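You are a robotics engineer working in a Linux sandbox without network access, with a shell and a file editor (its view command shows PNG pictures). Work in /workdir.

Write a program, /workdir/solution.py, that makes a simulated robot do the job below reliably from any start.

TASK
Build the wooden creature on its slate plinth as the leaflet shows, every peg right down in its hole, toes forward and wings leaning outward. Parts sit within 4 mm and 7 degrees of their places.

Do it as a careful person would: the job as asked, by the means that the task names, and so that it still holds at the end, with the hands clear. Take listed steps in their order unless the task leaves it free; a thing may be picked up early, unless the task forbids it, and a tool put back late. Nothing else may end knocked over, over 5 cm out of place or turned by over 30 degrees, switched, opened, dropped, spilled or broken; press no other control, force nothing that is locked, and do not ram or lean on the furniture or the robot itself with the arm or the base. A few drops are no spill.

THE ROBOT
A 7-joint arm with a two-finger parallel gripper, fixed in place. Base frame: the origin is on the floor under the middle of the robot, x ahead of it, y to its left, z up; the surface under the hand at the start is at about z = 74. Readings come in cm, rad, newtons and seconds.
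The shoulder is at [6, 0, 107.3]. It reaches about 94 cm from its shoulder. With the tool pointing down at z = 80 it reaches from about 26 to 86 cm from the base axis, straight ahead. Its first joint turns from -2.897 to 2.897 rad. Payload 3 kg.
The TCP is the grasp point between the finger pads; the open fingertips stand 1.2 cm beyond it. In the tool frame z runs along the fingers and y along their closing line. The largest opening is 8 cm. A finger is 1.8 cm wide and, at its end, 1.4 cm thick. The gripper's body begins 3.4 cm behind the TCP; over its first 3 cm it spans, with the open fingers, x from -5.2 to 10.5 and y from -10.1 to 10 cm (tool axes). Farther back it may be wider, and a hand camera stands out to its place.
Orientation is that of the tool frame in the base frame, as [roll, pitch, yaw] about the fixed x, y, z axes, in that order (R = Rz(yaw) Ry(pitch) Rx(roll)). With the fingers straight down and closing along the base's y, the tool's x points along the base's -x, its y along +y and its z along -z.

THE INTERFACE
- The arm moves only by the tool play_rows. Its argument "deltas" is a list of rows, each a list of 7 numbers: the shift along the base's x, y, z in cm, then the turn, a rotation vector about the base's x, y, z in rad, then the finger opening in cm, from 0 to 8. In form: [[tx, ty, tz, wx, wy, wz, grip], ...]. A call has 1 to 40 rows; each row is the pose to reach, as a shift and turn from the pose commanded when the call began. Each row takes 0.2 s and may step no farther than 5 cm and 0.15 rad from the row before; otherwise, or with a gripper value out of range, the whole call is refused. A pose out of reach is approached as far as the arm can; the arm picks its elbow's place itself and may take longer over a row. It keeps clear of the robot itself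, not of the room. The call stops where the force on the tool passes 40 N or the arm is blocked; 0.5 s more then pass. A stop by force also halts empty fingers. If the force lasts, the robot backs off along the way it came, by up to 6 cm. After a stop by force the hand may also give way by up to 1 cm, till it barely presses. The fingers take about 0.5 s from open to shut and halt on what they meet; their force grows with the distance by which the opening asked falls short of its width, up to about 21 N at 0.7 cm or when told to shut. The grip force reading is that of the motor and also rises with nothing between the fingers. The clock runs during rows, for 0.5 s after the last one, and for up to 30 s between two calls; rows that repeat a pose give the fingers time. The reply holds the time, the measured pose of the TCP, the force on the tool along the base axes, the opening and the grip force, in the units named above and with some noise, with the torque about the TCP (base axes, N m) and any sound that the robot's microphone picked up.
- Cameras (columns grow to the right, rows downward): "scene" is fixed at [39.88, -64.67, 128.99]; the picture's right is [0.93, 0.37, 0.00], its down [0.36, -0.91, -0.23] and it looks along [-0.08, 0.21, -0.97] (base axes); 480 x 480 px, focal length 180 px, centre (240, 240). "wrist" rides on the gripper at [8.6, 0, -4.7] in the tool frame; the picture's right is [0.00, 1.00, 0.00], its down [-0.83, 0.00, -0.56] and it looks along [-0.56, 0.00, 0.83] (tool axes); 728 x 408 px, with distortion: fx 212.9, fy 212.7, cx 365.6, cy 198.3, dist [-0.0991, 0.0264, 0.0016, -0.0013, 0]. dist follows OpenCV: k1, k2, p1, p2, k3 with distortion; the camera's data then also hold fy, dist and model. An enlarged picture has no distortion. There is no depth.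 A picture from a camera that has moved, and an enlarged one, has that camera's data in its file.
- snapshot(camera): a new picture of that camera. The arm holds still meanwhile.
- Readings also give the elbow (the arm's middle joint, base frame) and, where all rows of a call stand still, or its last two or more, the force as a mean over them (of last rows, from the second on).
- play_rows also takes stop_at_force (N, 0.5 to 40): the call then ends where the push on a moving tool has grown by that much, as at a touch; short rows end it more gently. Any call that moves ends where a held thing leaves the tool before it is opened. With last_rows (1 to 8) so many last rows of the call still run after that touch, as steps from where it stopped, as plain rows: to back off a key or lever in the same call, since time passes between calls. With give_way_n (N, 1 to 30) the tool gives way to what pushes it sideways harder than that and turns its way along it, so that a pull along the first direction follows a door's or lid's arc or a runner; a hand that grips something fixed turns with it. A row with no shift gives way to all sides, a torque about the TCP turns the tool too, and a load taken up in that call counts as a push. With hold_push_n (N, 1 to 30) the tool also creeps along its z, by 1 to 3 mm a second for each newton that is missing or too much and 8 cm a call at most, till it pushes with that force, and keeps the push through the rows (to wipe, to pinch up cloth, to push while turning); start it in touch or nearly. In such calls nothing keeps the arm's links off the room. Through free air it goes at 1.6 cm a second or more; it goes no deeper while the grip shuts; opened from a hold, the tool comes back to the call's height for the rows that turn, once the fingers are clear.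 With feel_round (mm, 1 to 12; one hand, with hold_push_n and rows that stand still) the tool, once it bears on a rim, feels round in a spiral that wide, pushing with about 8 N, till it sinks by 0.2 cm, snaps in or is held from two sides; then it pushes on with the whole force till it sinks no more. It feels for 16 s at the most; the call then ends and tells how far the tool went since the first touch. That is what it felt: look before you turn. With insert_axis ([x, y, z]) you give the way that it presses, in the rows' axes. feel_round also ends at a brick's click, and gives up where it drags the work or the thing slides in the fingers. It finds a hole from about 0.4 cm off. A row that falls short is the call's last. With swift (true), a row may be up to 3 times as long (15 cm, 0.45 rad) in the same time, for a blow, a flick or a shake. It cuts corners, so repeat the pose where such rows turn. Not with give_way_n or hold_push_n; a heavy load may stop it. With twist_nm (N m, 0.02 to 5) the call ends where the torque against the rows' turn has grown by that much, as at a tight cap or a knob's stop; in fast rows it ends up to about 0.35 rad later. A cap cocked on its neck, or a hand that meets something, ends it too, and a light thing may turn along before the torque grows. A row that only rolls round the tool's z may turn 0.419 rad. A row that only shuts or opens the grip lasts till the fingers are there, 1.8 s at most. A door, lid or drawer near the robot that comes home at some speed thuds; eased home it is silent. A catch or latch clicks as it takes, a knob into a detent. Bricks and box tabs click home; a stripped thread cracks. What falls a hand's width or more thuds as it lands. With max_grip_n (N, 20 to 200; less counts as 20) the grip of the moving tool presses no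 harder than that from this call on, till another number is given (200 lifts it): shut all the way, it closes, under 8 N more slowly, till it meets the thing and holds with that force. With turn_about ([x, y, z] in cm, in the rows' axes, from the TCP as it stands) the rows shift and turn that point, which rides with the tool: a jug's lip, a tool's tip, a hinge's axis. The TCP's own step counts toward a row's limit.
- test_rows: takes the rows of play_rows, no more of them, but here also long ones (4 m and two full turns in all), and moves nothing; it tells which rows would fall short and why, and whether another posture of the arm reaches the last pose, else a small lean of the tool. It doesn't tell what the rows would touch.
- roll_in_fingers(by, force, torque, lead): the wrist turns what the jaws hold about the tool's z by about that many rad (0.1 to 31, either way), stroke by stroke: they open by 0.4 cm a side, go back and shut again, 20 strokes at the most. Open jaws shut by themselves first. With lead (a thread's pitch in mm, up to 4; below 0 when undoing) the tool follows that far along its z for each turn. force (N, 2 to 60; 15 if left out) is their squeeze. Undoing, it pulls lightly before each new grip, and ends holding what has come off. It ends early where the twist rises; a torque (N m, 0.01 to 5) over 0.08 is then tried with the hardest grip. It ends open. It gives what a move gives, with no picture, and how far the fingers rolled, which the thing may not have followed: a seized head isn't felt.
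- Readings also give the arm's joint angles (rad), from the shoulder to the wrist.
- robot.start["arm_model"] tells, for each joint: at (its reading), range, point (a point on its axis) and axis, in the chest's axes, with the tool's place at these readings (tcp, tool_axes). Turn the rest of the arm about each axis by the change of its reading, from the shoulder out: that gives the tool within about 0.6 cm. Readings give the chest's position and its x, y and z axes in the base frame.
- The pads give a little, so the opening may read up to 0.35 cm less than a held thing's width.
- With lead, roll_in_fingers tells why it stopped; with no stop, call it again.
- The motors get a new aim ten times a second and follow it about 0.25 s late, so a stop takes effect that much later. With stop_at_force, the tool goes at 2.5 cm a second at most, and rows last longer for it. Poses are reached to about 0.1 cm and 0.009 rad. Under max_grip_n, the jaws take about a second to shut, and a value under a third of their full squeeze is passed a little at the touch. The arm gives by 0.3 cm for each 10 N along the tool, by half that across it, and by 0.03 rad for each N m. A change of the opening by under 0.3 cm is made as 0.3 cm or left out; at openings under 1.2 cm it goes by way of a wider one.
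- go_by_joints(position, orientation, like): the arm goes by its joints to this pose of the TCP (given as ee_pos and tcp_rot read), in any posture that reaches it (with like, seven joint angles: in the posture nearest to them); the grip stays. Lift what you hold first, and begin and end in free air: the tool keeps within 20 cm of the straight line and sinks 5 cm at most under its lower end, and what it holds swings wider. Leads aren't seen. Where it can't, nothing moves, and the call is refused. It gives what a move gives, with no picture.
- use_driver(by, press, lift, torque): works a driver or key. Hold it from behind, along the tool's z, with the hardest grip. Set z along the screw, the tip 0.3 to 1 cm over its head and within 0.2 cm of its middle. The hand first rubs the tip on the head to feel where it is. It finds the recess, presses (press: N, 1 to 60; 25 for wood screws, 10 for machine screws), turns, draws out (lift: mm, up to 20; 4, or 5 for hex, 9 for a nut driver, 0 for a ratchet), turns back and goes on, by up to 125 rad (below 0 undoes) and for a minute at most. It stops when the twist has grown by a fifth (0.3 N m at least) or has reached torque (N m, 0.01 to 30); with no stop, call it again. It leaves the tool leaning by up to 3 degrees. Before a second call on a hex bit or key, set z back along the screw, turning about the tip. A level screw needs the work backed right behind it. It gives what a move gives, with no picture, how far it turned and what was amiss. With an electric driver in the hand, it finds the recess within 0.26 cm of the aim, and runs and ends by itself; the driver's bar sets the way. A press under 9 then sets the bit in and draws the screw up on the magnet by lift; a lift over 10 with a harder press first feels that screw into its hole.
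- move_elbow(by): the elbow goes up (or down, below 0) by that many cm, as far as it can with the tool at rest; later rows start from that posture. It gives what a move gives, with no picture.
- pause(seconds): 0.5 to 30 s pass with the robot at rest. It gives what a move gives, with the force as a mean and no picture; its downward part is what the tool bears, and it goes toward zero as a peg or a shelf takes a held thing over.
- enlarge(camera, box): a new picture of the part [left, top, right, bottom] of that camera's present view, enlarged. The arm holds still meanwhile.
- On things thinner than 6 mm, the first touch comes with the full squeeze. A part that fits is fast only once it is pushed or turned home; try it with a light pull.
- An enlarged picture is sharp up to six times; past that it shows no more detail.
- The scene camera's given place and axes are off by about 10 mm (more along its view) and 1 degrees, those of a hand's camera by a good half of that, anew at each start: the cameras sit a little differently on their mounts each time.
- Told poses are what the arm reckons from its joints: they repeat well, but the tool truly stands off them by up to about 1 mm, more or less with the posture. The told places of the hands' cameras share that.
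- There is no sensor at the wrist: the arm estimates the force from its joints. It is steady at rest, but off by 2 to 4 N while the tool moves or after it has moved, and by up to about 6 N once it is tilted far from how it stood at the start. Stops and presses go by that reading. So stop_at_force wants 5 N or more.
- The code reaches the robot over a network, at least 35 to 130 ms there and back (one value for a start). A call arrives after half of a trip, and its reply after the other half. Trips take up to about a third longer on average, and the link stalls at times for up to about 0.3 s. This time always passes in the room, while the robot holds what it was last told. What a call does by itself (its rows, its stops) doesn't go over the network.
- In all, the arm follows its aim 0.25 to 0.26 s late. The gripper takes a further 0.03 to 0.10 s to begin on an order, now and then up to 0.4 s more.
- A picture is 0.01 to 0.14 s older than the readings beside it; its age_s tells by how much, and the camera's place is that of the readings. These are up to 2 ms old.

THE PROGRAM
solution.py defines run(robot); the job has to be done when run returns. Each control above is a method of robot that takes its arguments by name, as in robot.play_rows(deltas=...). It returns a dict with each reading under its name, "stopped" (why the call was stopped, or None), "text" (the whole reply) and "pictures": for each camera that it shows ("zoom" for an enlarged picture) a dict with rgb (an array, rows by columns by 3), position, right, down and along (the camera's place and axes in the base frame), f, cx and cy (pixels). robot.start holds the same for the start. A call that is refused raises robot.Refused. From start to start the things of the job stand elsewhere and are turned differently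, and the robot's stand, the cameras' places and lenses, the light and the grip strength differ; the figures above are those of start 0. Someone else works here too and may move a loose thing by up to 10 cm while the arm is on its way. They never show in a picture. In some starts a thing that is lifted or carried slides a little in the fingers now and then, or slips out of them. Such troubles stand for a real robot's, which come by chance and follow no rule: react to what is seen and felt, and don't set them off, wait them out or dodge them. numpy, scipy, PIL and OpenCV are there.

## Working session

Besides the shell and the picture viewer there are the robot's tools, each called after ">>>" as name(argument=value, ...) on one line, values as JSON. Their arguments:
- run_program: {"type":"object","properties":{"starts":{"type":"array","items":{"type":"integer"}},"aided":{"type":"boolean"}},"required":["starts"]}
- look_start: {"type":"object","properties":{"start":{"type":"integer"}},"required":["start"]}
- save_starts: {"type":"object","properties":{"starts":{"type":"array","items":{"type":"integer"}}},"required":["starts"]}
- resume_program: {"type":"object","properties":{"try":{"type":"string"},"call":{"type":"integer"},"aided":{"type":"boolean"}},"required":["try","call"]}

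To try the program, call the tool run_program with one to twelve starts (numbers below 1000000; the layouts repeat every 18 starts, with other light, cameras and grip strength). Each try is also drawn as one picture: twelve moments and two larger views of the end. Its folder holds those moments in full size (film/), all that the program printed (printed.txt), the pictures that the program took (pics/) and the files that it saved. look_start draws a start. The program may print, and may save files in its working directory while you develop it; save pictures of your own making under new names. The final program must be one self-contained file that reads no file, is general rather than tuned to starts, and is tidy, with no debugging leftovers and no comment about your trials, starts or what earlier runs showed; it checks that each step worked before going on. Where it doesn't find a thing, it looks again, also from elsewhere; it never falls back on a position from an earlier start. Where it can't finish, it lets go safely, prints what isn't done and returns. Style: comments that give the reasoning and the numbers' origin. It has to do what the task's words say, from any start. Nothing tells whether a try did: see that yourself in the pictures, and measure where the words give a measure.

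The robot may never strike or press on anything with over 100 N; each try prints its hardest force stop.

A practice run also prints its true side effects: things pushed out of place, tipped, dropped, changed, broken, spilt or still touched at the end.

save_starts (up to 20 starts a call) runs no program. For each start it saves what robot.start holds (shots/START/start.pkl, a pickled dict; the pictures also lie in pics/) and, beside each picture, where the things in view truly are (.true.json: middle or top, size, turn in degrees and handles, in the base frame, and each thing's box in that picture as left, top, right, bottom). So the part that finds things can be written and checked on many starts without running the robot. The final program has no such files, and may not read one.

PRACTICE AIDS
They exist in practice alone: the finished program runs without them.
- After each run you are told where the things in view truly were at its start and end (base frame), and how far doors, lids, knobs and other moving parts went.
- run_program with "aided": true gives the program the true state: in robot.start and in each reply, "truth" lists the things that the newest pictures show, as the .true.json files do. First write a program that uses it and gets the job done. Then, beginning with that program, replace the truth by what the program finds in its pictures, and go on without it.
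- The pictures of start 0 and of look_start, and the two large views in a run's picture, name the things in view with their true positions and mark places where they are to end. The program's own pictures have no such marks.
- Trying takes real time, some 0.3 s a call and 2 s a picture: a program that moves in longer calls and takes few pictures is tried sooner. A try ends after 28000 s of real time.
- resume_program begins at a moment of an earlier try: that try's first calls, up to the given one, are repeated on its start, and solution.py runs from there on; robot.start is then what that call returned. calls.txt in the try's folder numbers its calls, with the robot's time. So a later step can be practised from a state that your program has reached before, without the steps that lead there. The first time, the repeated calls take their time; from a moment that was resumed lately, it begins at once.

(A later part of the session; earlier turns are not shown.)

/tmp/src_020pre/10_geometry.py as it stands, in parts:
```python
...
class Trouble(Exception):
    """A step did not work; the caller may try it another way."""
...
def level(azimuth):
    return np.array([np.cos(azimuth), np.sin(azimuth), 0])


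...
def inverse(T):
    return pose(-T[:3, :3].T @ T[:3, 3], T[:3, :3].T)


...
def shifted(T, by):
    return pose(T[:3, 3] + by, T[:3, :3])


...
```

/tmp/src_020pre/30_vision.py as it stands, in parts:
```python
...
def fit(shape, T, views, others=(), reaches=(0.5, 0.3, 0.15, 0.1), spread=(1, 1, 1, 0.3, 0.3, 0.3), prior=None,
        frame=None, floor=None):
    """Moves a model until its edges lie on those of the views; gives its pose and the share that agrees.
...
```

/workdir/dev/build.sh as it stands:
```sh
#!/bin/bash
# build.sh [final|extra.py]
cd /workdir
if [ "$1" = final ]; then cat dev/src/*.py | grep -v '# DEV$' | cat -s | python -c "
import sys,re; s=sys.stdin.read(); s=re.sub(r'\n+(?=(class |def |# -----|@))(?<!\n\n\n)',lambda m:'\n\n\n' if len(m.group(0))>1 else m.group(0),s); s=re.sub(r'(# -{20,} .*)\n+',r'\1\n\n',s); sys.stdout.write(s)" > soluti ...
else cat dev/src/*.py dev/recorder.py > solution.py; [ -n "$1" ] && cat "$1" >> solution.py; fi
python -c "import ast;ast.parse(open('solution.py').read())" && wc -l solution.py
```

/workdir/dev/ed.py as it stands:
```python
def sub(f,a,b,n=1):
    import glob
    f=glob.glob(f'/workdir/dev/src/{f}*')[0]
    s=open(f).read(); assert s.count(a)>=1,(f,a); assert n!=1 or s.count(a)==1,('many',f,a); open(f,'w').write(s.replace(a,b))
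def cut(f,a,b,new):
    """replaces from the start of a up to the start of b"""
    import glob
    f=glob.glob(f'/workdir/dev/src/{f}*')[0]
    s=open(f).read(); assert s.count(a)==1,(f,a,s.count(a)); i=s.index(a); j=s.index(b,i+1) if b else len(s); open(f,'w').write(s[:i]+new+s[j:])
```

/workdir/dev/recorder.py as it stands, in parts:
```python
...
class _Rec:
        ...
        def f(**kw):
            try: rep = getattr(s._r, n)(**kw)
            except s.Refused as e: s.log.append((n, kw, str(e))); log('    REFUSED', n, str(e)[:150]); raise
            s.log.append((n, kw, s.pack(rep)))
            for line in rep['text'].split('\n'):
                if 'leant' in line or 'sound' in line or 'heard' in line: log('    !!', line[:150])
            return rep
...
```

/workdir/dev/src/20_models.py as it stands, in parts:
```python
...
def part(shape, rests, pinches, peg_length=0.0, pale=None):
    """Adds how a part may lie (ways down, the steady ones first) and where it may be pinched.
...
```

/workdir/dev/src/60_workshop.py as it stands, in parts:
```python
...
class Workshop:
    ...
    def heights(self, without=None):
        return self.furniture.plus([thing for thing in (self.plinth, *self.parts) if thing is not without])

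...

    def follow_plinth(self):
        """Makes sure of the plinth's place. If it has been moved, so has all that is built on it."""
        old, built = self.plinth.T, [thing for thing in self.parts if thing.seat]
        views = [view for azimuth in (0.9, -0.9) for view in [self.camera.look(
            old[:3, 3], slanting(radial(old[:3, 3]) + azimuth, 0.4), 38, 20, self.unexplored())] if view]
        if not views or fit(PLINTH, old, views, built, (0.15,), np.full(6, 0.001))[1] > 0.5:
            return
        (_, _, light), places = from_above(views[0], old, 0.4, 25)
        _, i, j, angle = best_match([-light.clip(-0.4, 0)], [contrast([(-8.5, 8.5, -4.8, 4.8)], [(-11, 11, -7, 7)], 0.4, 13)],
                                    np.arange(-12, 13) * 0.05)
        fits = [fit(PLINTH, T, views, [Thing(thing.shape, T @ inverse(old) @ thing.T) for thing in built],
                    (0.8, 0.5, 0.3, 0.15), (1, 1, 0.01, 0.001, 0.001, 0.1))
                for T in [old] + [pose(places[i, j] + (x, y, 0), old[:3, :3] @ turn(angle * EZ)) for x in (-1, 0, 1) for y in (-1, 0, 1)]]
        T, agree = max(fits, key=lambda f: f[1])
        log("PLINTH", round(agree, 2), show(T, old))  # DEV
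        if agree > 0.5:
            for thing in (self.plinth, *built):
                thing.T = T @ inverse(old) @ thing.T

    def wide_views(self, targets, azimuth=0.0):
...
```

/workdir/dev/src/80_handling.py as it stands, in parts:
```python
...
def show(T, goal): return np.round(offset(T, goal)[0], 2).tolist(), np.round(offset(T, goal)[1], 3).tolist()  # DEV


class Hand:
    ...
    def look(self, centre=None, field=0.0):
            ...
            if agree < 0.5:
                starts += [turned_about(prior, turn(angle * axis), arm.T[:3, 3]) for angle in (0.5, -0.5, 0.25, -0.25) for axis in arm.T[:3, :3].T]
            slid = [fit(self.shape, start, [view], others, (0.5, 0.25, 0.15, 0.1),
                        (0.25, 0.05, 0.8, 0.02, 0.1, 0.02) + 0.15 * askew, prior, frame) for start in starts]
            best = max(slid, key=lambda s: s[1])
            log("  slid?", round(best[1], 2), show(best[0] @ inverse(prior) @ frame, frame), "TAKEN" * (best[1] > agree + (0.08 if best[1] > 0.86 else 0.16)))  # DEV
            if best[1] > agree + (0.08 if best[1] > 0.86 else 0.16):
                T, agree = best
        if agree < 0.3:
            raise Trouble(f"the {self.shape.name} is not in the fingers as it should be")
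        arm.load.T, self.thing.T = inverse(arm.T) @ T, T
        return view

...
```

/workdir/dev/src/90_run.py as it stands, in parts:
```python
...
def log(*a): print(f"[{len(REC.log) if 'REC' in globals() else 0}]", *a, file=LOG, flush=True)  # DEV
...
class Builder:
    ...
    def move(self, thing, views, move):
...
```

>>> run_program(starts=[3,6,16])

```text
start 3: the program ran to its end; ended at 266 s after 220 calls; force stops 0; side effects: none; picture: runs/031_start3/film.png
truly, at the start (base frame, cm): slim front leg middle [67.7, -4.1, 75.3], turned 49.0 degrees; slim front leg middle [70.9, 30.9, 75.3], turned 29.0 degrees; big hind leg middle [74.8, 9.9, 78.0], turned -25.0 degrees; big hind leg middle [80.1, -15.8, 78.0], turned -43.0 degrees; creature body middle [56.0, -13.6, 77.1], turned -90.0 degrees; creature neck middle [70.7, 23.5, 75.8], turned -2.0 degrees; plumed tail middle [75.0, -8.8, 79.7], turned -90.0 degrees; red crest middle [65.0, -25.1, 77.1], turned -90.0 degrees; orange crest middle [56.0, -25.6, 76.6], turned -90.0 degrees; left wing middle [76.0, -2.6, 74.9], turned -138.0 degrees; right wing middle [64.1, 34.8, 75.7], turned 0.0 degrees; yellow ruff middle [56.0, 32.5, 75.9], turned -90.0 degrees; creature head middle [44.1, 33.5, 75.7], turned -77.0 degrees; cream horn middle [60.8, 27.7, 75.3], turned -61.0 degrees; cream horn middle [74.0, 47.3, 74.7], turned -58.0 degrees; slate plinth middle [58.5, 7.0, 75.9], turned -90.0 degrees
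truly, at the end (base frame, cm): slim front leg middle [67.7, -4.1, 75.3], turned 49.0 degrees; slim front leg middle [70.9, 30.9, 75.3], turned 29.0 degrees; big hind leg middle [74.8, 9.9, 78.0], turned -25.0 degrees; big hind leg middle [80.1, -15.8, 78.0], turned -43.0 degrees; creature body middle [56.0, -13.6, 77.1], turned -91.0 degrees; creature neck middle [70.7, 23.5, 75.8], turned -2.0 degrees; plumed tail middle [75.0, -8.9, 79.7], turned -90.0 degrees; left wing middle [76.0, -2.6, 74.9], turned -138.0 degrees; right wing middle [64.1, 34.8, 75.7], turned 0.0 degrees; yellow ruff middle [56.0, 32.5, 75.9], turned -90.0 degrees; creature head middle [44.1, 33.5, 75.7], turned -77.0 degrees; model parts board middle [66.0, 7.0, 75.2], turned -90.0 degrees; slate plinth middle [58.5, 7.0, 75.9], turned -90.0 degrees; creature leaflet middle [93.5, 12.0, 87.3], turned -90.0 degrees; blue postcard pack middle [96.2, -36.0, 75.1], turned -93.0 degrees; folded red t-shirt middle [61.0, -46.1, 75.0], turned -91.0 degrees
3.8 p0 w1.2 g0.8 t16/15 c0.3/0.3 body
3.8 p0 w1.2 g0.8 t15/15 c0.3/0.3 holder
3.8 p0 w1.2 g0.8 t15/15 c0.3/0.3 body
3.8 p0 w1.2 g0.8 t15/15 c0.3/0.3 holder
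wall 275 cpu 20 MB 277

start 6: the program ran to its end; ended at 253 s after 200 calls; force stops 0; side effects: model tail is still touched; picture: runs/031_start6/film.png
truly, at the start (base frame, cm): slim front leg middle [78.4, -1.2, 75.3], turned 56.0 degrees; slim front leg middle [65.3, 18.7, 75.3], turned 91.0 degrees; big hind leg middle [67.9, -14.2, 78.0], turned -177.0 degrees; big hind leg middle [72.4, -27.0, 78.0], turned -39.0 degrees; creature body middle [56.0, -18.5, 77.1], turned -90.0 degrees; creature neck middle [71.7, 22.9, 75.8], turned -146.0 degrees; plumed tail middle [75.0, -13.8, 79.7], turned -90.0 degrees; red crest middle [65.0, -30.1, 77.1], turned -90.0 degrees; orange crest middle [56.0, -30.6, 76.6], turned -90.0 degrees; left wing middle [82.1, -24.9, 74.6], turned -103.0 degrees; right wing middle [77.8, 39.3, 75.1], turned -172.0 degrees; yellow ruff middle [56.0, 27.5, 75.9], turned -90.0 degrees; creature head middle [58.2, 18.9, 76.3], turned 34.0 degrees; cream horn middle [55.8, 41.5, 74.7], turned -176.0 degrees; cream horn middle [69.1, 35.3, 75.3], turned -114.0 degrees; slate plinth middle [58.5, 2.0, 75.9], turned -90.0 degrees
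truly, at the end (base frame, cm): slim front leg middle [78.4, -1.2, 75.3], turned 56.0 degrees; big hind leg middle [71.7, -14.6, 76.6], turned 8.0 degrees; big hind leg middle [72.4, -27.0, 78.0], turned -38.0 degrees; creature body middle [64.4, -13.6, 78.3], turned -87.0 degrees; plumed tail middle [56.0, -26.2, 85.4], turned -89.0 degrees; red crest middle [65.0, -30.1, 77.1], turned -90.0 degrees; orange crest middle [56.0, -30.6, 76.6], turned -90.0 degrees; left wing middle [82.1, -24.9, 74.6], turned -103.0 degrees; yellow ruff middle [56.0, 27.5, 75.9], turned -90.0 degrees; creature head middle [58.2, 18.9, 76.3], turned 34.0 degrees; slate plinth middle [58.5, 2.0, 75.9], turned -90.0 degrees; model parts board middle [66.0, 2.0, 75.2], turned -90.0 degrees; folded red t-shirt middle [60.0, -51.5, 77.1], turned -89.0 degrees; folded red t-shirt middle [61.0, -51.1, 75.0], turned -91.0 degrees; blue postcard pack middle [96.2, -41.0, 75.1], turned -93.0 degrees
3.8 p0 w1.2 g0.8 t16/15 c0.3/0.3 body
3.8 p0 w1.2 g0.8 t15/15 c0.3/0.3 holder
3.7 p0 w1.2 g0.8 t15/15 c0.2/0.3 body
Traceback (most recent call last):
  File "solution.py", line 2376, in _run
    b.move(t,views,m)
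    ~~~~~~^^^^^^^^^^^
  File "solution.py", line 2147, in move
    self.hand.set_in() if move.into else self.hand.set_down()
    ~~~~~~~~~~~~~~~~^^
  File "solution.py", line 2035, in set_in
    goal = self.aim(goal, self.move.into)
  File "solution.py", line 2023, in aim
    raise Trouble(f"the {bearer.shape.name} is not where it was")
<run_path>.Trouble: the body is not where it was
wall 312 cpu 18 MB 277

start 16: the program ran to its end; ended at 262 s after 213 calls; force stops 0; side effects: none; picture: runs/031_start16/film.png
truly, at the start (base frame, cm): slim front leg middle [44.9, -58.6, 75.3], turned 120.0 degrees; slim front leg middle [69.0, -45.1, 75.3], turned -110.0 degrees; big hind leg middle [54.0, -49.4, 78.0], turned -125.0 degrees; big hind leg middle [41.8, -50.5, 78.0], turned 45.0 degrees; creature body middle [22.9, -56.3, 77.1], turned -135.0 degrees; creature neck middle [77.7, -35.0, 75.8], turned 21.0 degrees; plumed tail middle [39.7, -66.4, 79.7], turned -135.0 degrees; red crest middle [21.1, -70.8, 77.1], turned -135.0 degrees; orange crest middle [14.5, -64.7, 76.6], turned -135.0 degrees; left wing middle [28.6, -73.0, 76.0], turned -139.0 degrees; right wing middle [76.0, -23.2, 75.6], turned -29.0 degrees; yellow ruff middle [55.5, -23.7, 75.9], turned -135.0 degrees; creature head middle [37.3, -13.5, 75.7], turned 22.0 degrees; cream horn middle [64.5, -16.4, 75.3], turned 161.0 degrees; slate plinth middle [39.2, -43.5, 75.9], turned -135.0 degrees; model parts board middle [44.5, -48.8, 75.2], turned -135.0 degrees
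truly, at the end (base frame, cm): slim front leg middle [44.9, -58.6, 75.3], turned 120.0 degrees; big hind leg middle [54.0, -49.4, 78.0], turned -125.0 degrees; creature body middle [22.9, -56.3, 77.1], turned -135.0 degrees; plumed tail middle [14.5, -64.7, 80.2], turned -135.0 degrees; red crest middle [21.2, -70.8, 77.1], turned -135.0 degrees; orange crest middle [14.5, -64.8, 76.7], turned -135.0 degrees; left wing middle [28.6, -73.0, 76.0], turned -139.0 degrees; creature head middle [37.3, -13.5, 75.7], turned 22.0 degrees; slate plinth middle [39.3, -43.5, 75.9], turned -135.0 degrees; model parts board middle [44.6, -48.8, 75.2], turned -135.0 degrees; folded red t-shirt middle [2.5, -82.3, 77.1], turned -134.0 degrees; folded red t-shirt middle [3.5, -82.8, 75.0], turned -136.0 degrees; blue postcard pack middle [35.5, -100.6, 75.1], turned -138.0 degrees
3.8 p0 w1.2 g0.8 t16/15 c0.3/0.3 body
3.8 p0 w1.2 g0.8 t14/15 c0.3/0.3 holder
3.8 p0 w1.2 g0.8 t15/15 c0.3/0.3 body
3.8 p0 w1.2 g0.8 t14/15 c0.3/0.3 holder
Traceback (most recent call last):
  File "solution.py", line 2033, in set_in
    arm.travel(self.tool_for(shifted(goal, (depth + 0.8) * up)), self.heights, [self.tool_for(goal)])
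    ~~~~~~~~~~^^^^^^^^^^^^^^^^^^^^^^^^^^^^^^^^^^^^^^^^^^^^^^^^^^^^^^^^^^^^^^^^^^^^^^^^^^^^^^^^^^^^^^^
  File "solution.py", line 1392, in travel
    if self.go_by_rows(goal, heights, then):
       ~~~~~~~~~~~~~~~^^^^^^^^^^^^^^^^^^^^^
  File "solution.py", line 1346, in go_by_rows
    if not self.run_along(ways[:2]):
           ~~~~~~~~~~~~~~^^^^^^^^^^
  File "solution.py", line 1331, in run_along
    raise Trouble(f"the arm was stopped on its way ({self.stopped})")
<run_path>.Trouble: the arm was stopped on its way (stopped in row 4: the held thing left the tool; the commanded pose is now the measured one)
wall 258 cpu 19 MB 277
```

```bash
cd /workdir; for s in 3 6 16; do echo == $s; grep -v elbow runs/031_start$s/log.txt | cut -c1-170 | tail -48 | grep -v "^ \|Trace"; done; cat dev/showcalls.py dev/calls.py
```

```text
== 3
[104]     by joints
[110] inspect tail 3 [('tail', 0.8)]
[110]   moved by ([0.0, 0.0, 0.0], [0.0, -0.001, 0.004]) [ 55.96 -21.3   82.75]
[110] MOVE tail 3.8 p0 w1.2 g0.8 t15/15 c0.3/0.3 holder
[117]   before grasp 0.94 ([-0.04, 0.01, 0.01], [0.0, -0.005, -0.003])
[120]   at grasp ([0.01, 0.01, -0.0], [-0.001, 0.004, 0.0]) [ 0.3  0.6 -2.7]
[121]   shut 1.15 1.2 [ 0.4  0.4 -2.7]
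[123]   in hand 0.94 ([0.01, 0.01, 0.03], [0.003, -0.01, 0.008]) 1.15
[129]   in hand 0.94 ([0.01, -0.0, 0.01], [-0.001, -0.0, 0.001]) 1.15
[129]   bearer: hidden
[130]   over hole ([0.02, 0.02, 2.1], [0.004, 0.006, 0.005]) [ 2.  -1.7 -0.4]
[131]   down ([0.0, -0.02, 0.22], [-0.001, 0.003, 0.002]) [1.4 0.8 6.3] 
[132]   felt ([-0.0, -0.02, -0.0], [-0.007, 0.011, -0.005]) [2.3 0.6 0.6] stopped in row 2: it sank and bears again, or is held from two sides; the commanded pose is now 
[133]   in hand 0.97 ([0.01, -0.0, -0.01], [0.0, 0.004, -0.001]) 1.15
[133]   seen ([-0.01, -0.02, 0.01], [-0.007, 0.016, -0.005])
[134]   opened 2.84 [ 0.2 -0.7 -0.3]
[140]     by way out
[143]     by joints
[150] inspect tail 3 [('tail', 0.81)]
[150]   moved by ([0.04, 0.01, 0.12], [0.016, -0.012, 0.002]) [75.02 -8.97 79.67]
[150] MOVE tail 3.8 p0 w1.2 g0.8 t15/15 c0.3/0.3 body
[157]   before grasp 0.95 ([-0.04, 0.01, -0.01], [-0.005, -0.006, 0.002])
[163]   at grasp ([0.0, 0.04, -0.04], [-0.002, 0.001, 0.007]) [ 0.5 -0.3 -2.3]
[164]   shut 1.15 1.2 [ 0.9 -0.2 -2.1]
[166]   in hand 0.94 ([0.01, 0.01, 0.02], [0.013, -0.007, 0.007]) 1.15
[169]   in hand 0.94 ([-0.01, -0.0, 0.02], [0.003, -0.001, -0.004]) 1.15
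[169]   bearer 0.89 ([-0.03, 0.03, -0.0], [-0.0, -0.001, -0.007])
[174]   over hole ([0.04, -0.02, 2.15], [0.0, 0.005, 0.003]) [ 0.8 -0.3 -2.3]
[175]   down ([0.02, -0.03, 0.06], [0.001, 0.004, 0.001]) [-1.3 -0.6  3.5] 
[176]   in hand 0.94 ([-0.01, 0.0, 0.0], [0.002, 0.002, 0.002]) 1.15
[176]   seen ([0.02, -0.03, 0.05], [-0.002, 0.006, -0.0])
[177]   opened 2.84 [ 0.2 -0.4 -1.7]
[182]     by way out
[185]     by joints
[191] inspect tail 3 [('tail', 0.82)]
[191]   moved by ([-0.01, 0.02, 0.05], [0.011, -0.012, -0.002]) [ 55.93 -21.3   82.78]
[191] MOVE tail 3.8 p0 w1.2 g0.8 t15/15 c0.3/0.3 holder
[198]   before grasp 0.95 ([-0.03, 0.02, -0.0], [-0.005, -0.008, 0.0])
[204]   at grasp ([-0.02, 0.03, -0.03], [-0.0, 0.001, -0.001]) [ 0.3 -0.8 -1.8]
[205]   shut 1.15 1.2 [ 0.1 -0.9 -1.4]
[207]   in hand 0.94 ([0.03, 0.01, 0.01], [0.008, -0.005, 0.009]) 1.15
[213]   in hand 0.94 ([-0.0, -0.0, 0.02], [-0.0, -0.001, 0.001]) 1.15
[213]   bearer: hidden
[217]   over hole ([0.0, -0.01, 2.09], [0.003, 0.001, 0.003]) [ 0.3 -0.5 -2. ]
[218]   down ([0.05, -0.01, 0.12], [0.003, 0.001, 0.002]) [-0.1  1.1  4.1] 
[219]   in hand 0.94 ([0.03, -0.01, -0.01], [-0.002, 0.001, -0.004]) 1.15
[219]   seen ([0.02, -0.01, 0.13], [0.006, 0.003, 0.005])
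[220]   opened 2.84 [ 0.6  0.5 -1.2]
== 6
[129]   shut 1.17 1.2 [0.  0.  0.8]
[131]   in hand 0.97 ([0.01, -0.0, 0.02], [0.001, -0.007, 0.001]) 1.17
[137]   in hand 0.97 ([0.0, 0.0, 0.0], [-0.001, 0.002, 0.003]) 1.17
[137]   bearer: hidden
[141]   over hole ([0.01, -0.01, 2.13], [-0.001, 0.003, 0.004]) [-0.9 -0.4  4.6]
[142]   down ([-0.02, -0.12, 2.07], [0.001, 0.003, 0.006]) [0.1 1.1 1.9] stopped in row 8: the force on
[143]   in hand 0.99 ([0.01, -0.0, 0.0], [-0.003, 0.002, -0.001]) 1.17
[143]   seen ([-0.03, -0.12, 2.07], [0.005, 0.005, 0.006])
[146]   in hand 0.97 ([-0.0, -0.0, 0.01], [-0.001, -0.001, 0.001]) 1.17
[146]   bearer: hidden
[151]   over hole ([0.02, 0.05, 2.09], [-0.0, -0.003, -0.003]) [-0.1 -1.   0.8]
[152]   down ([-0.0, -0.06, 2.01], [-0.005, -0.0, -0.003]) [-0.3  1.1  0.8] stopped in row 9: the force on
[153]   in hand 0.97 ([-0.0, 0.0, 0.01], [0.0, 0.001, 0.001]) 1.17
[153]   seen ([-0.0, -0.06, 2.0], [-0.005, 0.0, -0.005])
[156]   in hand 0.97 ([0.0, -0.0, 0.0], [-0.001, 0.003, -0.001]) 1.17
[156]   bearer: hidden
[161]   over hole ([-0.01, 0.02, 2.02], [0.004, -0.002, -0.003]) [-0.6 -0.1 -0.6]
[162]   down ([0.01, -0.14, 1.84], [-0.002, 0.004, -0.003]) [-0.5  1.9  1. ] stopped in row 10: the force o
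[163]   felt ([0.07, -0.01, 0.33], [0.008, 0.005, -0.001]) [ 1.1 -0.3  3.3] stopped in row 2: it sank and bears again, or is held from two sides; the commanded pose is no
[164]   in hand 0.99 ([0.06, -0.0, -0.04], [-0.006, 0.005, -0.001]) 1.17
[164]   seen ([0.01, -0.0, 0.39], [0.014, 0.01, -0.001])
[165]   opened 2.97 [ 0.8 -0.5  2.5]
[173]     by way out
[176]     by joints
[182] inspect tail 3 [('tail', 0.75)]
[182]   moved by ([0.03, 0.01, 0.11], [0.011, -0.016, 0.005]) [ 75.11 -13.88  79.98]
[182] MOVE tail 3.7 p0 w1.2 g0.8 t15/15 c0.2/0.3 body
[189]   before grasp 0.96 ([-0.03, -0.04, -0.01], [0.002, 0.001, -0.005])
[195]   at grasp ([0.01, 0.08, 0.05], [0.002, -0.003, 0.0]) [ 0.2 -0.8  0.8]
[196]   shut 1.14 1.2 [ 0.3 -0.6  2.2]
[198]   in hand 0.93 ([-0.03, 0.01, -0.02], [0.013, 0.011, 0.012]) 1.14
[201]   in hand 0.94 ([0.01, -0.0, -0.01], [0.006, 0.001, -0.001]) 1.14
[201]   bearer 0.03 ([-0.0, -0.02, 0.0], [-0.0, -0.0, -0.001])
<run_path>.Trouble: the body is not where it was
== 16
[146]   in hand 1.0 ([0.0, 0.0, -0.04], [-0.005, 0.015, 0.002]) 1.11
[146]   seen ([0.01, 0.04, 0.04], [-0.005, 0.014, 0.005])
[147]   opened 2.82 [-0.9 -0.8  0.8]
[158] inspect tail 3 [('tail', 0.74)]
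[158]   moved by ([0.0, -0.02, 0.06], [0.005, -0.011, -0.007]) [ 39.66 -66.41  79.63]
[158] MOVE tail 3.8 p0 w1.2 g0.8 t15/15 c0.3/0.3 body
[162]   before grasp 0.85 ([-0.01, 0.03, 0.0], [-0.002, -0.003, 0.002])
[168]   at grasp ([0.0, -0.08, -0.06], [-0.001, -0.007, -0.002]) [-0.5 -1.   0.2]
[169]   shut 1.14 1.2 [-2.1  1.9  0.3]
[171]   in hand 1.0 ([-0.04, -0.0, -0.01], [-0.003, 0.01, -0.002]) 1.14
[174]   in hand 1.0 ([0.0, 0.0, 0.01], [0.0, -0.002, 0.002]) 1.14
[174]   bearer 0.85 ([0.04, 0.03, -0.01], [0.0, 0.0, -0.003])
[176]   over hole ([-0.05, -0.01, 2.1], [0.002, -0.004, 0.003]) [0.  0.7 0.6]
[177]   down ([-0.02, 0.01, 0.03], [-0.0, -0.004, 0.004]) [-0.2  0.3  3.4] 
[178]   in hand 1.0 ([-0.0, 0.0, 0.0], [0.001, 0.002, 0.001]) 1.14
[178]   seen ([-0.02, 0.01, 0.03], [-0.001, -0.002, 0.003])
[179]   opened 2.85 [-0.8  0.6  2. ]
[187]     by way out
[190]     by joints
[196] inspect tail 3 [('tail', 0.85)]
[196]   moved by ([-0.03, -0.01, 0.01], [-0.001, -0.008, -0.001]) [ 17.45 -61.69  82.73]
[196] MOVE tail 3.8 p0 w1.2 g0.8 t14/15 c0.3/0.3 holder
[203]   before grasp 0.93 ([0.01, 0.01, 0.0], [-0.001, -0.001, -0.003])
[209]   at grasp ([-0.03, 0.04, 0.05], [0.005, 0.0, 0.001]) [ 0.7 -0.5  0.5]
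[210]   shut 1.14 1.2 [ 0.6 -0.6  0.1]
[212]   in hand 1.0 ([-0.01, -0.0, -0.01], [-0.003, 0.005, -0.003]) 1.14
<run_path>.Trouble: the arm was stopped on its way (stopped in row 4: the held thing left the tool; the commanded pose is now the measured one)
# showcalls.py RUN:START call... : montage of the pictures of those calls
from lib import *
L=load_rec(rundir(sys.argv[1])); ims=[]
for k in sys.argv[2:]:
    r=L[int(k)][2]
    for p in r['pictures'].values():
        im=cv2.imdecode(p['rgb'],1)[...,::-1].copy(); cv2.putText(im,k,(5,25),0,.8,(0,255,255),2); ims.append(im)
sheet(ims,h=310)
# calls.py RUN:START from to
from lib import *
from scipy.spatial.transform import Rotation as Ro
L=load_rec(rundir(sys.argv[1])); last=None
for k,(n,kw,r) in enumerate(L):
    if isinstance(r,str): print(k,n,'REFUSED',r); continue
    if int(sys.argv[2])<=k<=int(sys.argv[3]):
        if n=='play_rows':
            d=np.array(kw['deltas'][-1]); got=np.r_[np.array(r['ee_pos'])-last['ee_pos'],(Ro.from_euler('xyz',r['tcp_rot'])*Ro.from_euler('xyz',last['tcp_rot']).inv()).as_rotvec()]
            print(k,len(kw['deltas']),{a:b for a,b in kw.items() if a!='deltas'} or '',d[:3].round(2),d[3:6],'err',(got-d[:6])[:3].round(2),(got-d[:6])[3:],'F',r['wrist_force'],'op',r['opening'],(r['stopped'] or '')[:30])
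            if len(sys.argv)>4: print(r['text'].split('chest axes')[-1][60:])
        else: print(k,n)
    if r.get('ee_pos') is not None: last=r
```

View /workdir/runs/031_start6/film.png

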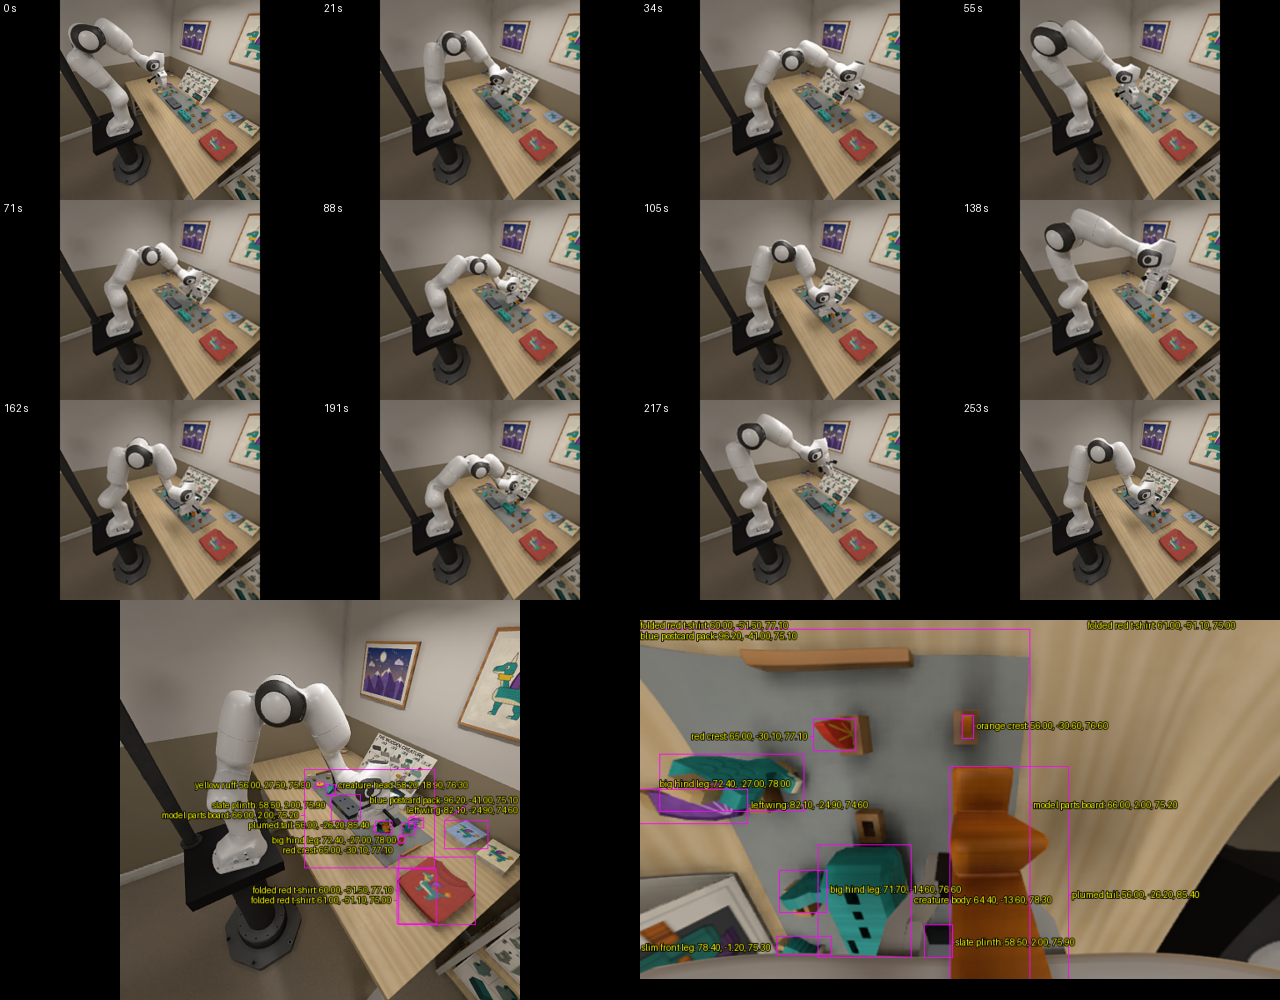

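```bash
cd /workdir; grep -v elbow runs/031_start6/log.txt | cut -c1-170 | head -30; cd dev; python showcalls.py 31:6 89 92 97 130 136 142 163 200; python calls.py 31:6 136 143
```

```text
[62] inspect body 3 [('body', 0.89)]
[62]   moved by ([-0.01, -0.06, -0.02], [-0.006, 0.001, -0.001]) [ 56.03 -18.66  77.12]
[76] inspect tail 3 [('tail', 0.85)]
[76]   moved by ([0.0, -0.0, -0.02], [0.007, 0.001, -0.005]) [ 75.01 -13.81  79.6 ]
[76] MOVE tail 3.8 p0 w1.2 g0.8 t16/15 c0.3/0.3 body
[80]   before grasp 0.96 ([-0.01, 0.02, 0.0], [-0.003, -0.0, -0.0])
[86]   at grasp ([-0.02, -0.01, -0.02], [-0.004, -0.0, 0.0]) [-0.9  0.   0.1]
[87]   shut 1.17 1.2 [-0.6 -1.2 -0.5]
[89]   in hand 0.97 ([-0.05, -0.0, -0.01], [-0.001, 0.014, -0.0]) 1.17
[92]   in hand 0.97 ([0.02, 0.0, -0.02], [0.003, 0.005, 0.002]) 1.17
[92]   bearer 0.97 ([-0.05, 0.07, -0.02], [0.0, 0.0, 0.003])
[97]   over hole ([0.07, 0.07, 2.04], [-0.002, -0.001, -0.003]) [ 0.2 -0.1  0.4]
[98]   down ([0.01, 0.07, 0.29], [-0.001, 0.001, -0.007]) [-2.   0.2  7.8] 
[99]   felt ([-0.1, 0.08, -0.25], [-0.01, -0.001, 0.062]) [0.7 2.5 6.4] 
[100]   in hand 0.98 ([0.07, -0.01, -0.05], [-0.008, 0.005, -0.004]) 1.17
[100]   seen ([-0.16, 0.08, -0.19], [-0.002, 0.004, 0.065])
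[101]   opened 2.97 [-1.2  0.7 -0.3]
[106]     by way out
[109]     by joints
[115] inspect tail 3 [('tail', 0.85)]
[115]   moved by ([0.12, -0.01, 0.24], [0.005, -0.015, -0.002]) [ 56.05 -26.31  82.76]
[115] MOVE tail 3.8 p0 w1.2 g0.8 t15/15 c0.3/0.3 holder
[122]   before grasp 0.94 ([0.02, 0.0, -0.02], [-0.001, -0.001, 0.0])
[128]   at grasp ([-0.01, 0.03, 0.09], [-0.004, -0.0, -0.002]) [-0.4  0.6  1. ]
[129]   shut 1.17 1.2 [0.  0.  0.8]
[131]   in hand 0.97 ([0.01, -0.0, 0.02], [0.001, -0.007, 0.001]) 1.17
[137]   in hand 0.97 ([0.0, 0.0, 0.0], [-0.001, 0.002, 0.003]) 1.17
[137]   bearer: hidden
[141]   over hole ([0.01, -0.01, 2.13], [-0.001, 0.003, 0.004]) [-0.9 -0.4  4.6]
[142]   down ([-0.02, -0.12, 2.07], [0.001, 0.003, 0.006]) [0.1 1.1 1.9] stopped in row 8: the force on
136 enlarge
137 2 {'stop_at_force': 10} [-0.02  0.07 -0.4 ] [ 0.003 -0.     0.001] err [-0.04 -0.03  0.11] [ 0.006 -0.004 -0.011] F [-0.5, -1.5, 0.3] op 1.17 
138 1  [ 0.04  0.03 -0.11] [-0.006  0.004  0.011] err [0.05 0.1  0.07] [-0.003 -0.001  0.006] F [-0.5, -1.1, 3.0] op 1.17 
139 1  [-0.03 -0.07 -0.05] [0. 0. 0.] err [-0.01 -0.    0.02] [ 0.     0.    -0.002] F [-0.8, -0.2, 4.8] op 1.17 
140 1  [-0.   -0.02 -0.02] [0. 0. 0.] err [ 0.   -0.    0.02] [0. 0. 0.] F [-0.9, -0.4, 4.6] op 1.17 
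141 22 {'stop_at_force': 10} [ 0.    0.   -2.18] [0. 0. 0.] err [ 0.12 -0.03  2.12] [-0.     0.002  0.001] F [0.1, 1.1, 1.9] op 1.17 stopped in row 8: the force on
142 enlarge
143 2  [0.  0.  0.6] [0. 0. 0.] err [-0.11 -0.02 -0.01] [0. 0. 0.] F [-0.5, -0.8, -1.6] op 1.17 
```

View /workdir/dev/t.png

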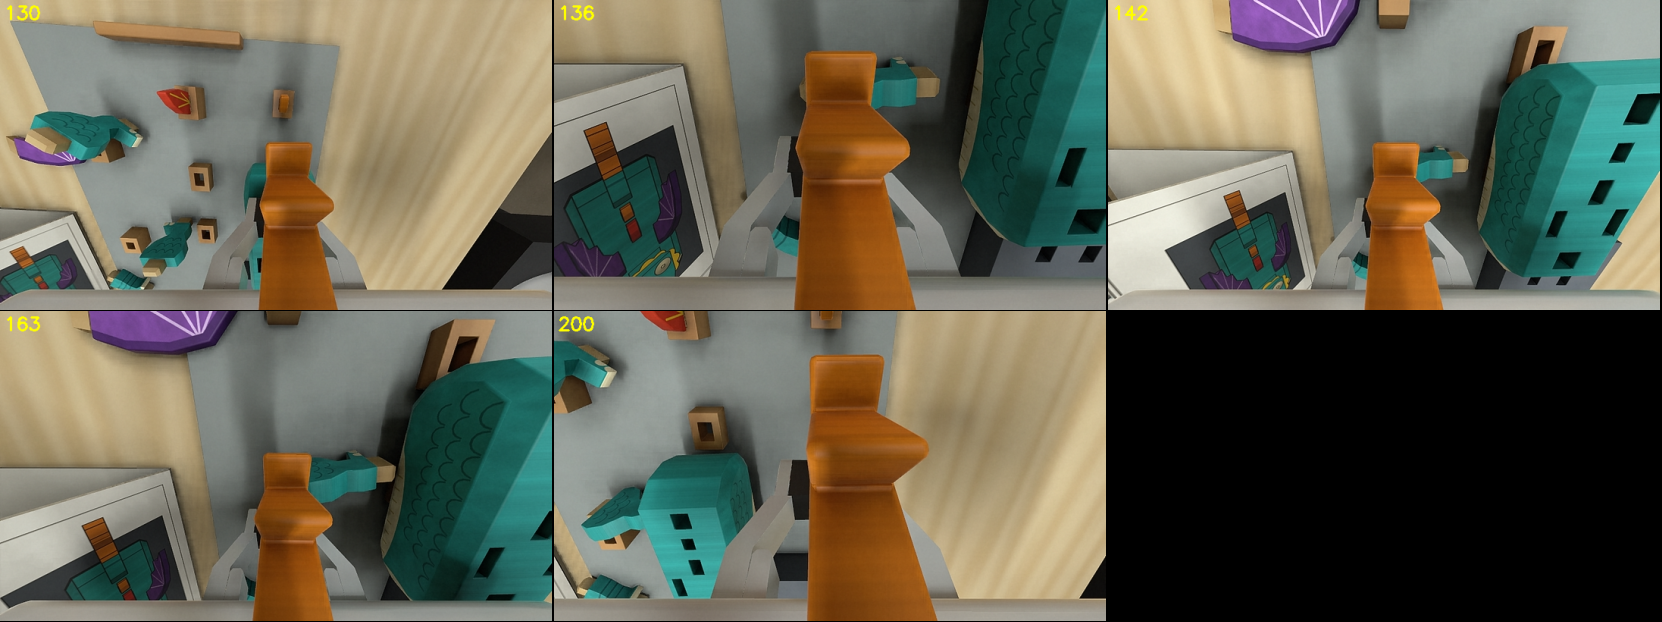

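```bash
cd /workdir; grep -h " bearer " runs/0{18,20,21}_*/log.txt | awk '{print $3}' | sort -n | uniq -c | awk '{printf "%s:%s ",$2,$1}'; echo; grep -h "bearer: hidden" runs/0{18,20,21}_*/log.txt | wc -l; grep -h TROUBLE runs/0{18,20,21}_*/log.txt | cut -d' ' -f3- | cut -c1-90 | sort | uniq -c | sort -rn; cat dev/src/30_vision.py | sed -n 95,260p
```

```text
0.58:1 0.64:2 0.71:1 0.73:1 0.75:1 0.78:2 0.79:1 0.8:3 0.81:1 0.82:4 0.83:1 0.84:4 0.85:5 0.86:2 0.87:4 0.88:2 0.89:2 0.9:3 0.91:5 0.92:4 0.93:4 0.94:10 0.95:17 0.96:15 0.97:13 0.98:12 0.99:17 1.0:87 
21
     10 the arm finds no way
      9 there is no way to take the front leg to its seat
      9 the left wing is not where it was
      8 there is no way to take the orange crest to its seat
      8 there is no way to take the horn to its seat
      8 the horn is not where it was
      4 the fingers did not close on the right wing as they should
      3 there is no way to take the right wing to its seat
      2 the front leg is no longer where it was
      2 the fingers met something on their way to the horn
      2 the fingers did not close on the left wing as they should
      1 the tail did not come up freely
      1 the left wing does not go into its hole
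      1 the horn is no longer where it was
      1 the head is no longer where it was
      1 the front leg slipped out of the fingers
      1 the front leg did not come up freely
      1 the fingers met something on their way to the left wing
      1 the arm was stopped on its way up (stopped in row 6: the held thing left the tool; the com
      1 the arm was stopped on its way up (stopped in row 12: the held thing left the tool; the co
      1 the arm was stopped on its way (stopped in row 7: the held thing left the tool; the comman
      1 the arm was stopped on its way (stopped in row 13: the held thing left the tool; the comma
      1 the arm was stopped on its way (stopped in row 11: the held thing left the tool; the comma
      1 the arm was stopped on its way (None)
      1 the arm finds no way there
      1 row 1 steps farther than a row can; nothing moved
        return [(cv2.convexHull(pixels.astype(np.float32))[:, 0], colour) for pixels, _, colour in seen]

    def covered(self, things, margin=0, bare=True):
        """The pixels that these things take up; without bare, only those with the things' main paint."""
        image = np.zeros(self.raw.shape[:2], np.uint8)
        for thing in things:
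            for outline, colour in self.outlines(thing.shape, thing.T):
                cv2.fillConvexPoly(image, np.round(outline).astype(np.int32), int(bare or colour not in ("peg", "pale")))
        return cv2.dilate(image, np.ones((2 * margin + 1,) * 2)) > 0


# ---------------------------------------------------------------------------- fitting models to edges

def in_the_way(view, shape, T, others):
    """Those of the other things that may hide a part of the shape."""
    eye, middle = view.T[:3, 3], carry(T, shape.middle)
    sight = middle - eye
    return [other for other in [*view.blockers, *others] if np.linalg.norm(
        other.middle - eye - sight * np.clip((other.middle - eye) @ sight / (sight @ sight), 0, 1)
    ) < shape.radius + other.shape.radius]


def visible_edges(view, shape, T, others=()):
    """The edge samples that the view should show: their numbers, their places, and the way outward."""
    s = shape.samples
    eye = carry(inverse(T), view.T[:3, 3])
    sight = unit(eye - s["at"])
    f1, f2 = (s["n1"] * sight).sum(1), (s["n2"] * sight).sum(1)
    outline = s["kind"] == Shape.OUTLINE
    k = np.flatnonzero(np.where(outline, f1 * f2 < 0, f1 > 0.2) & (np.abs((s["along"] * sight).sum(1)) < 0.95))
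    k = k[view.shows(view.project(carry(T, s["at"][k]))[0], 6)]
    k = k[~shape.hides(eye, s["at"][k])]
    n1, n2, kind = s["n1"][k], s["n2"][k], s["kind"][k, None]
    out = unit(np.cross(s["along"][k], sight[k]))
    out *= np.sign((out * np.where(kind == Shape.OUTLINE, n1 + n2, n2)).sum(1))[:, None]
    # A rounded edge stands back from the sharp one by its radius times this.
    back = ((n1 + n2) * out).sum(1) / np.maximum(1 + (n1 * n2).sum(1), 0.3) - 1
    at = s["at"][k] - out * (s["rounding"][k] * np.maximum(back, 0))[:, None]
    clear = np.ones(len(k), bool)
    for other in in_the_way(view, shape, T, others):
        into = inverse(other.T)
        clear &= ~other.shape.hides(carry(into, view.T[:3, 3]), carry(into @ T, at + 0.3 * sight[k]), -0.03)
    return k[clear], at[clear], out[clear]


def in_sight(view, shape, T, others):
    """Whether the view should show enough of the shape's edges (4 cm of them) to judge by."""
    return len(visible_edges(view, shape, T, others)[0]) > 26


def match_edges(view, shape, T, reach, others=()):
    """Searches across each visible edge, up to reach cm either way, for its image.

    Gives the samples' numbers and own places, the pixels found, the search directions and weights.
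    """
    k, at, out = visible_edges(view, shape, T, others)
    if len(k) == 0:
        return k, at, np.zeros((0, 2)), np.zeros((0, 2)), np.zeros(0)
    s = shape.samples
    u, depth = view.project(carry(T, at))
    along = unit(view.project(carry(T, at + 0.01 * s["along"][k]))[0] - u)
    normal = np.c_[along[:, 1], -along[:, 0]]
    normal *= np.sign((normal * (view.project(carry(T, at + 0.01 * out))[0] - u)).sum(1))[:, None]
    span = max(reach * view.f / np.median(depth), 1.5)
    step = max(0.75, span / 16)
    half = int(np.ceil(span / step))
    offsets = np.arange(-half - 4, half + 5) * step
    line = u[:, None] + offsets[None, :, None] * normal[:, None]
    rgb = sum(view.sample(line + t * along[:, None]) for t in (-1.5, 0, 1.5)) / 3
    red, blue, light = tint(rgb)

    def jump(x, d):
        return x[:, 4 + d:x.shape[1] - 4 + d] - x[:, 4 - d:x.shape[1] - 4 - d]

    kind, colour = s["kind"][k, None], s["colour"][k]
    # Shadows change lightness alone, so along outlines a change of hue counts for more.
    strength = np.where(kind == Shape.RIM, np.maximum(-jump(light, 2), 0),
                        np.sqrt(jump(red, 2) ** 2 + jump(blue, 2) ** 2 + 0.3 * jump(light, 2) ** 2))
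    like = np.ones(light.shape)
    for c in set(colour):
        like[colour == c] = likeness(c, rgb[colour == c])
    painted = (colour != "any")[:, None] & (kind != Shape.RIM)
    fits = np.where(painted, (0.1 + 0.9 * like[:, :-8]) * (1 - 0.65 * like[:, 8:]), 0.5)
    score = strength / (strength + 0.12) * fits
    best = (score * np.exp(-0.4 * (offsets[4:-4] / span) ** 2) * (1 + 0.1 * np.log(strength + 0.01))).argmax(1)
    # Blur mixes the two sides' colours, so the edge lies at the centre of the change in plain RGB.
    rows = np.arange(len(k))[:, None]
    near = rgb[rows, best[:, None] + np.arange(9)]
    slope = np.maximum((np.diff(near, axis=1) * unit(near[:, 6] - near[:, 2])[:, None]).sum(2), 0) ** 2
    slope *= np.exp(-0.5 * ((np.arange(8) - 3.5) / 2.5) ** 2)
    found = offsets[best + 4] + step * (slope @ (np.arange(8) - 3.5)) / (slope.sum(1) + 1e-6)
    return k, at, u + found[:, None] * normal, normal, ramp(score[rows[:, 0], best], 0.05, 0.3)


def fit(shape, T, views, others=(), reaches=(0.5, 0.3, 0.15, 0.1), spread=(1, 1, 1, 0.3, 0.3, 0.3), prior=None,
        frame=None, floor=None):
    """Moves a model until its edges lie on those of the views; gives its pose and the share that agrees.

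    spread says how far it may be from the prior pose: shifts of the frame's origin and turns about
    it, in the frame's axes (if left out, the model's middle with the base's axes). floor gives the
    height under points, for a thing that lies loose.
    """
    prior = T if prior is None else prior
    frame = pose(carry(prior, shape.middle)) if frame is None else frame
    axes, pivot = frame[:3, :3], carry(inverse(prior), frame[:3, 3])
    stiffness = 1 / np.square(spread)
    agree = 0.0
    for reach in reaches:
        matches = [(v, *match_edges(v, shape, T, reach, others)[1:]) for v in views]
        if sum(len(m[1]) for m in matches) < 10:
            return T, 0.0
        for _ in range(5):
            rows, errors, weights, pixels = [], [], [], []
            for view, at, found, normal, weight in matches:
                X = carry(T, at)
                u, depth = view.project(X)
                g = np.c_[normal, -(normal * (u - view.centre)).sum(1) / view.f] @ view.T[:3, :3].T
                rows.append(np.c_[g @ axes, np.cross(X - carry(T, pivot), g) @ axes])
                errors.append((normal * (found - u)).sum(1) * depth / view.f)
                weights.append(weight)
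                pixels.append(depth / view.f)
            J, e, w = np.vstack(rows), np.concatenate(errors), np.concatenate(weights)
            # Neighbouring samples share their errors, so each counts as good to 0.7 mm only.
            robust = w / (1 + (e / max(0.3 * reach, 0.03)) ** 2) ** 2 / 0.07 ** 2
            gone = np.r_[(carry(T, pivot) - frame[:3, 3]) @ axes, turn_vector(T[:3, :3] @ prior[:3, :3].T) @ axes]
            normal_matrix, pull = J.T @ (robust[:, None] * J) + np.diag(stiffness), J.T @ (robust * e) - stiffness * gone
            if floor:
                X = carry(T, shape.corners)
                gaps = X[:, 2] - floor(X)
                low = gaps < gaps.min() + 0.05
                row = np.r_[axes[2], np.cross(X[low].mean(0) - carry(T, pivot), EZ) @ axes]
                weight = 300 / (1 + (max(gaps.min(), 0) / 0.3) ** 2) ** 2      # it may lie on something else
                normal_matrix, pull = normal_matrix + weight * np.outer(row, row), pull - weight * gaps.min() * row
            x = np.linalg.solve(normal_matrix, pull)
            T = shifted(turned_about(T, turn(axes @ x[3:]), carry(T, pivot)), axes @ x[:3])
        agree = float(np.mean((w > 0.3) & (np.abs(e) < 0.045 + 0.5 * np.concatenate(pixels))))
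    return T, agree


def paint_share(shape, T, views, others):
    """How well the shape's paint fills its outline (three quarters count as all) and ends there."""
    within, around = [], []
    for view in views:
        depth = view.project(carry(T, shape.middle))[1]
        near = [other for other in in_the_way(view, shape, T, others) if other.shape.name != "holder"]
        hidden = view.covered([other for other in near if view.project(other.middle)[1] < depth])
        whole = [view.covered([Thing(shape, T), *near * beside], int(margin * view.f / depth) + 1)
                 for beside, margin in ((0, 0.7), (1, 0.1))]
        within.append(view.paint(shape)[view.covered([Thing(shape, T)], bare=False) & ~hidden])
        around.append(view.paint(shape)[whole[0] & ~whole[1]])
    within, around = (np.concatenate([*shares, [0]]).mean() for shares in (within, around))
    return min(1, within / (0.55 if shape is HORN else 0.75)) * (1 - around)


def overlap(a, b):
    """Whether a good part of one thing lies inside the other."""
    for one, other in ((a, b), (b, a)):
        if np.linalg.norm(one.middle - other.middle) < one.shape.radius + other.shape.radius:
            points = carry(inverse(other.T) @ one.T, one.shape.skin(0.4))
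            if np.mean(np.any([(points @ p[:, :3].T + p[:, 3]).max(1) < 0.15 for p in other.shape.planes], 0)) > 0.2:
                return True
    return False


# ---------------------------------------------------------------------------- finding things
```

```bash
cd /workdir/dev; cat > e2.py <<'E'
from ed import *
sub('80','''        if agree < 0.3:
            raise Trouble(f"the {bearer.shape.name} is not where it was")
        return''','''        if agree < 0.55:        # it may have been nudged; in its place, more of its edges agree
            found, more = max((fit(bearer.shape, shifted(bearer.T, 0.6 * level(azimuth)), [view], others, (0.5, 0.25, 0.15, 0.1),
                                   (0.5, 0.5, 0.02, 0.005, 0.005, 0.03), frame=self.move.goal)
                               for azimuth in np.arange(6) * np.pi / 3), key=lambda f: f[1])
            log("  nudged?", round(more, 2), show(found @ inverse(bearer.T) @ self.move.goal, self.move.goal))  # DEV
            if more > max(0.6, agree + 0.25):
                change = found @ inverse(bearer.T)
                self.shop.displace(bearer, change)
                self.move.goal, self.heights = change @ self.move.goal, self.shop.heights(without=self.thing)
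                return self.move.goal
        if agree < 0.3:
            raise Trouble(f"the {bearer.shape.name} is not where it was")
        return''')
sub('60','''        if agree > 0.5:
            for thing in (self.plinth, *built):
                thing.T = T @ inverse(old) @ thing.T
''','''        if agree > 0.5:
            self.displace(self.plinth, T @ inverse(old))
''')
sub('60','''    def follow_plinth(self):
        """Makes sure of the plinth's place. If it has been moved, so has all that is built on it."""''','''    def displace(self, thing, change):
        """Notes that a holder or a piece of the creature has moved; the creature does so as a whole, with its plinth."""
        for moved in [thing] if thing.takes else [self.plinth, *(part for part in self.parts if part.seat)]:
            moved.T = change @ moved.T

    def follow_plinth(self):
        """Makes sure of the plinth's place."""''')
E
PYTHONPATH=. python e2.py; cd ..; dev/build.sh
```

```text
2381 solution.py
```

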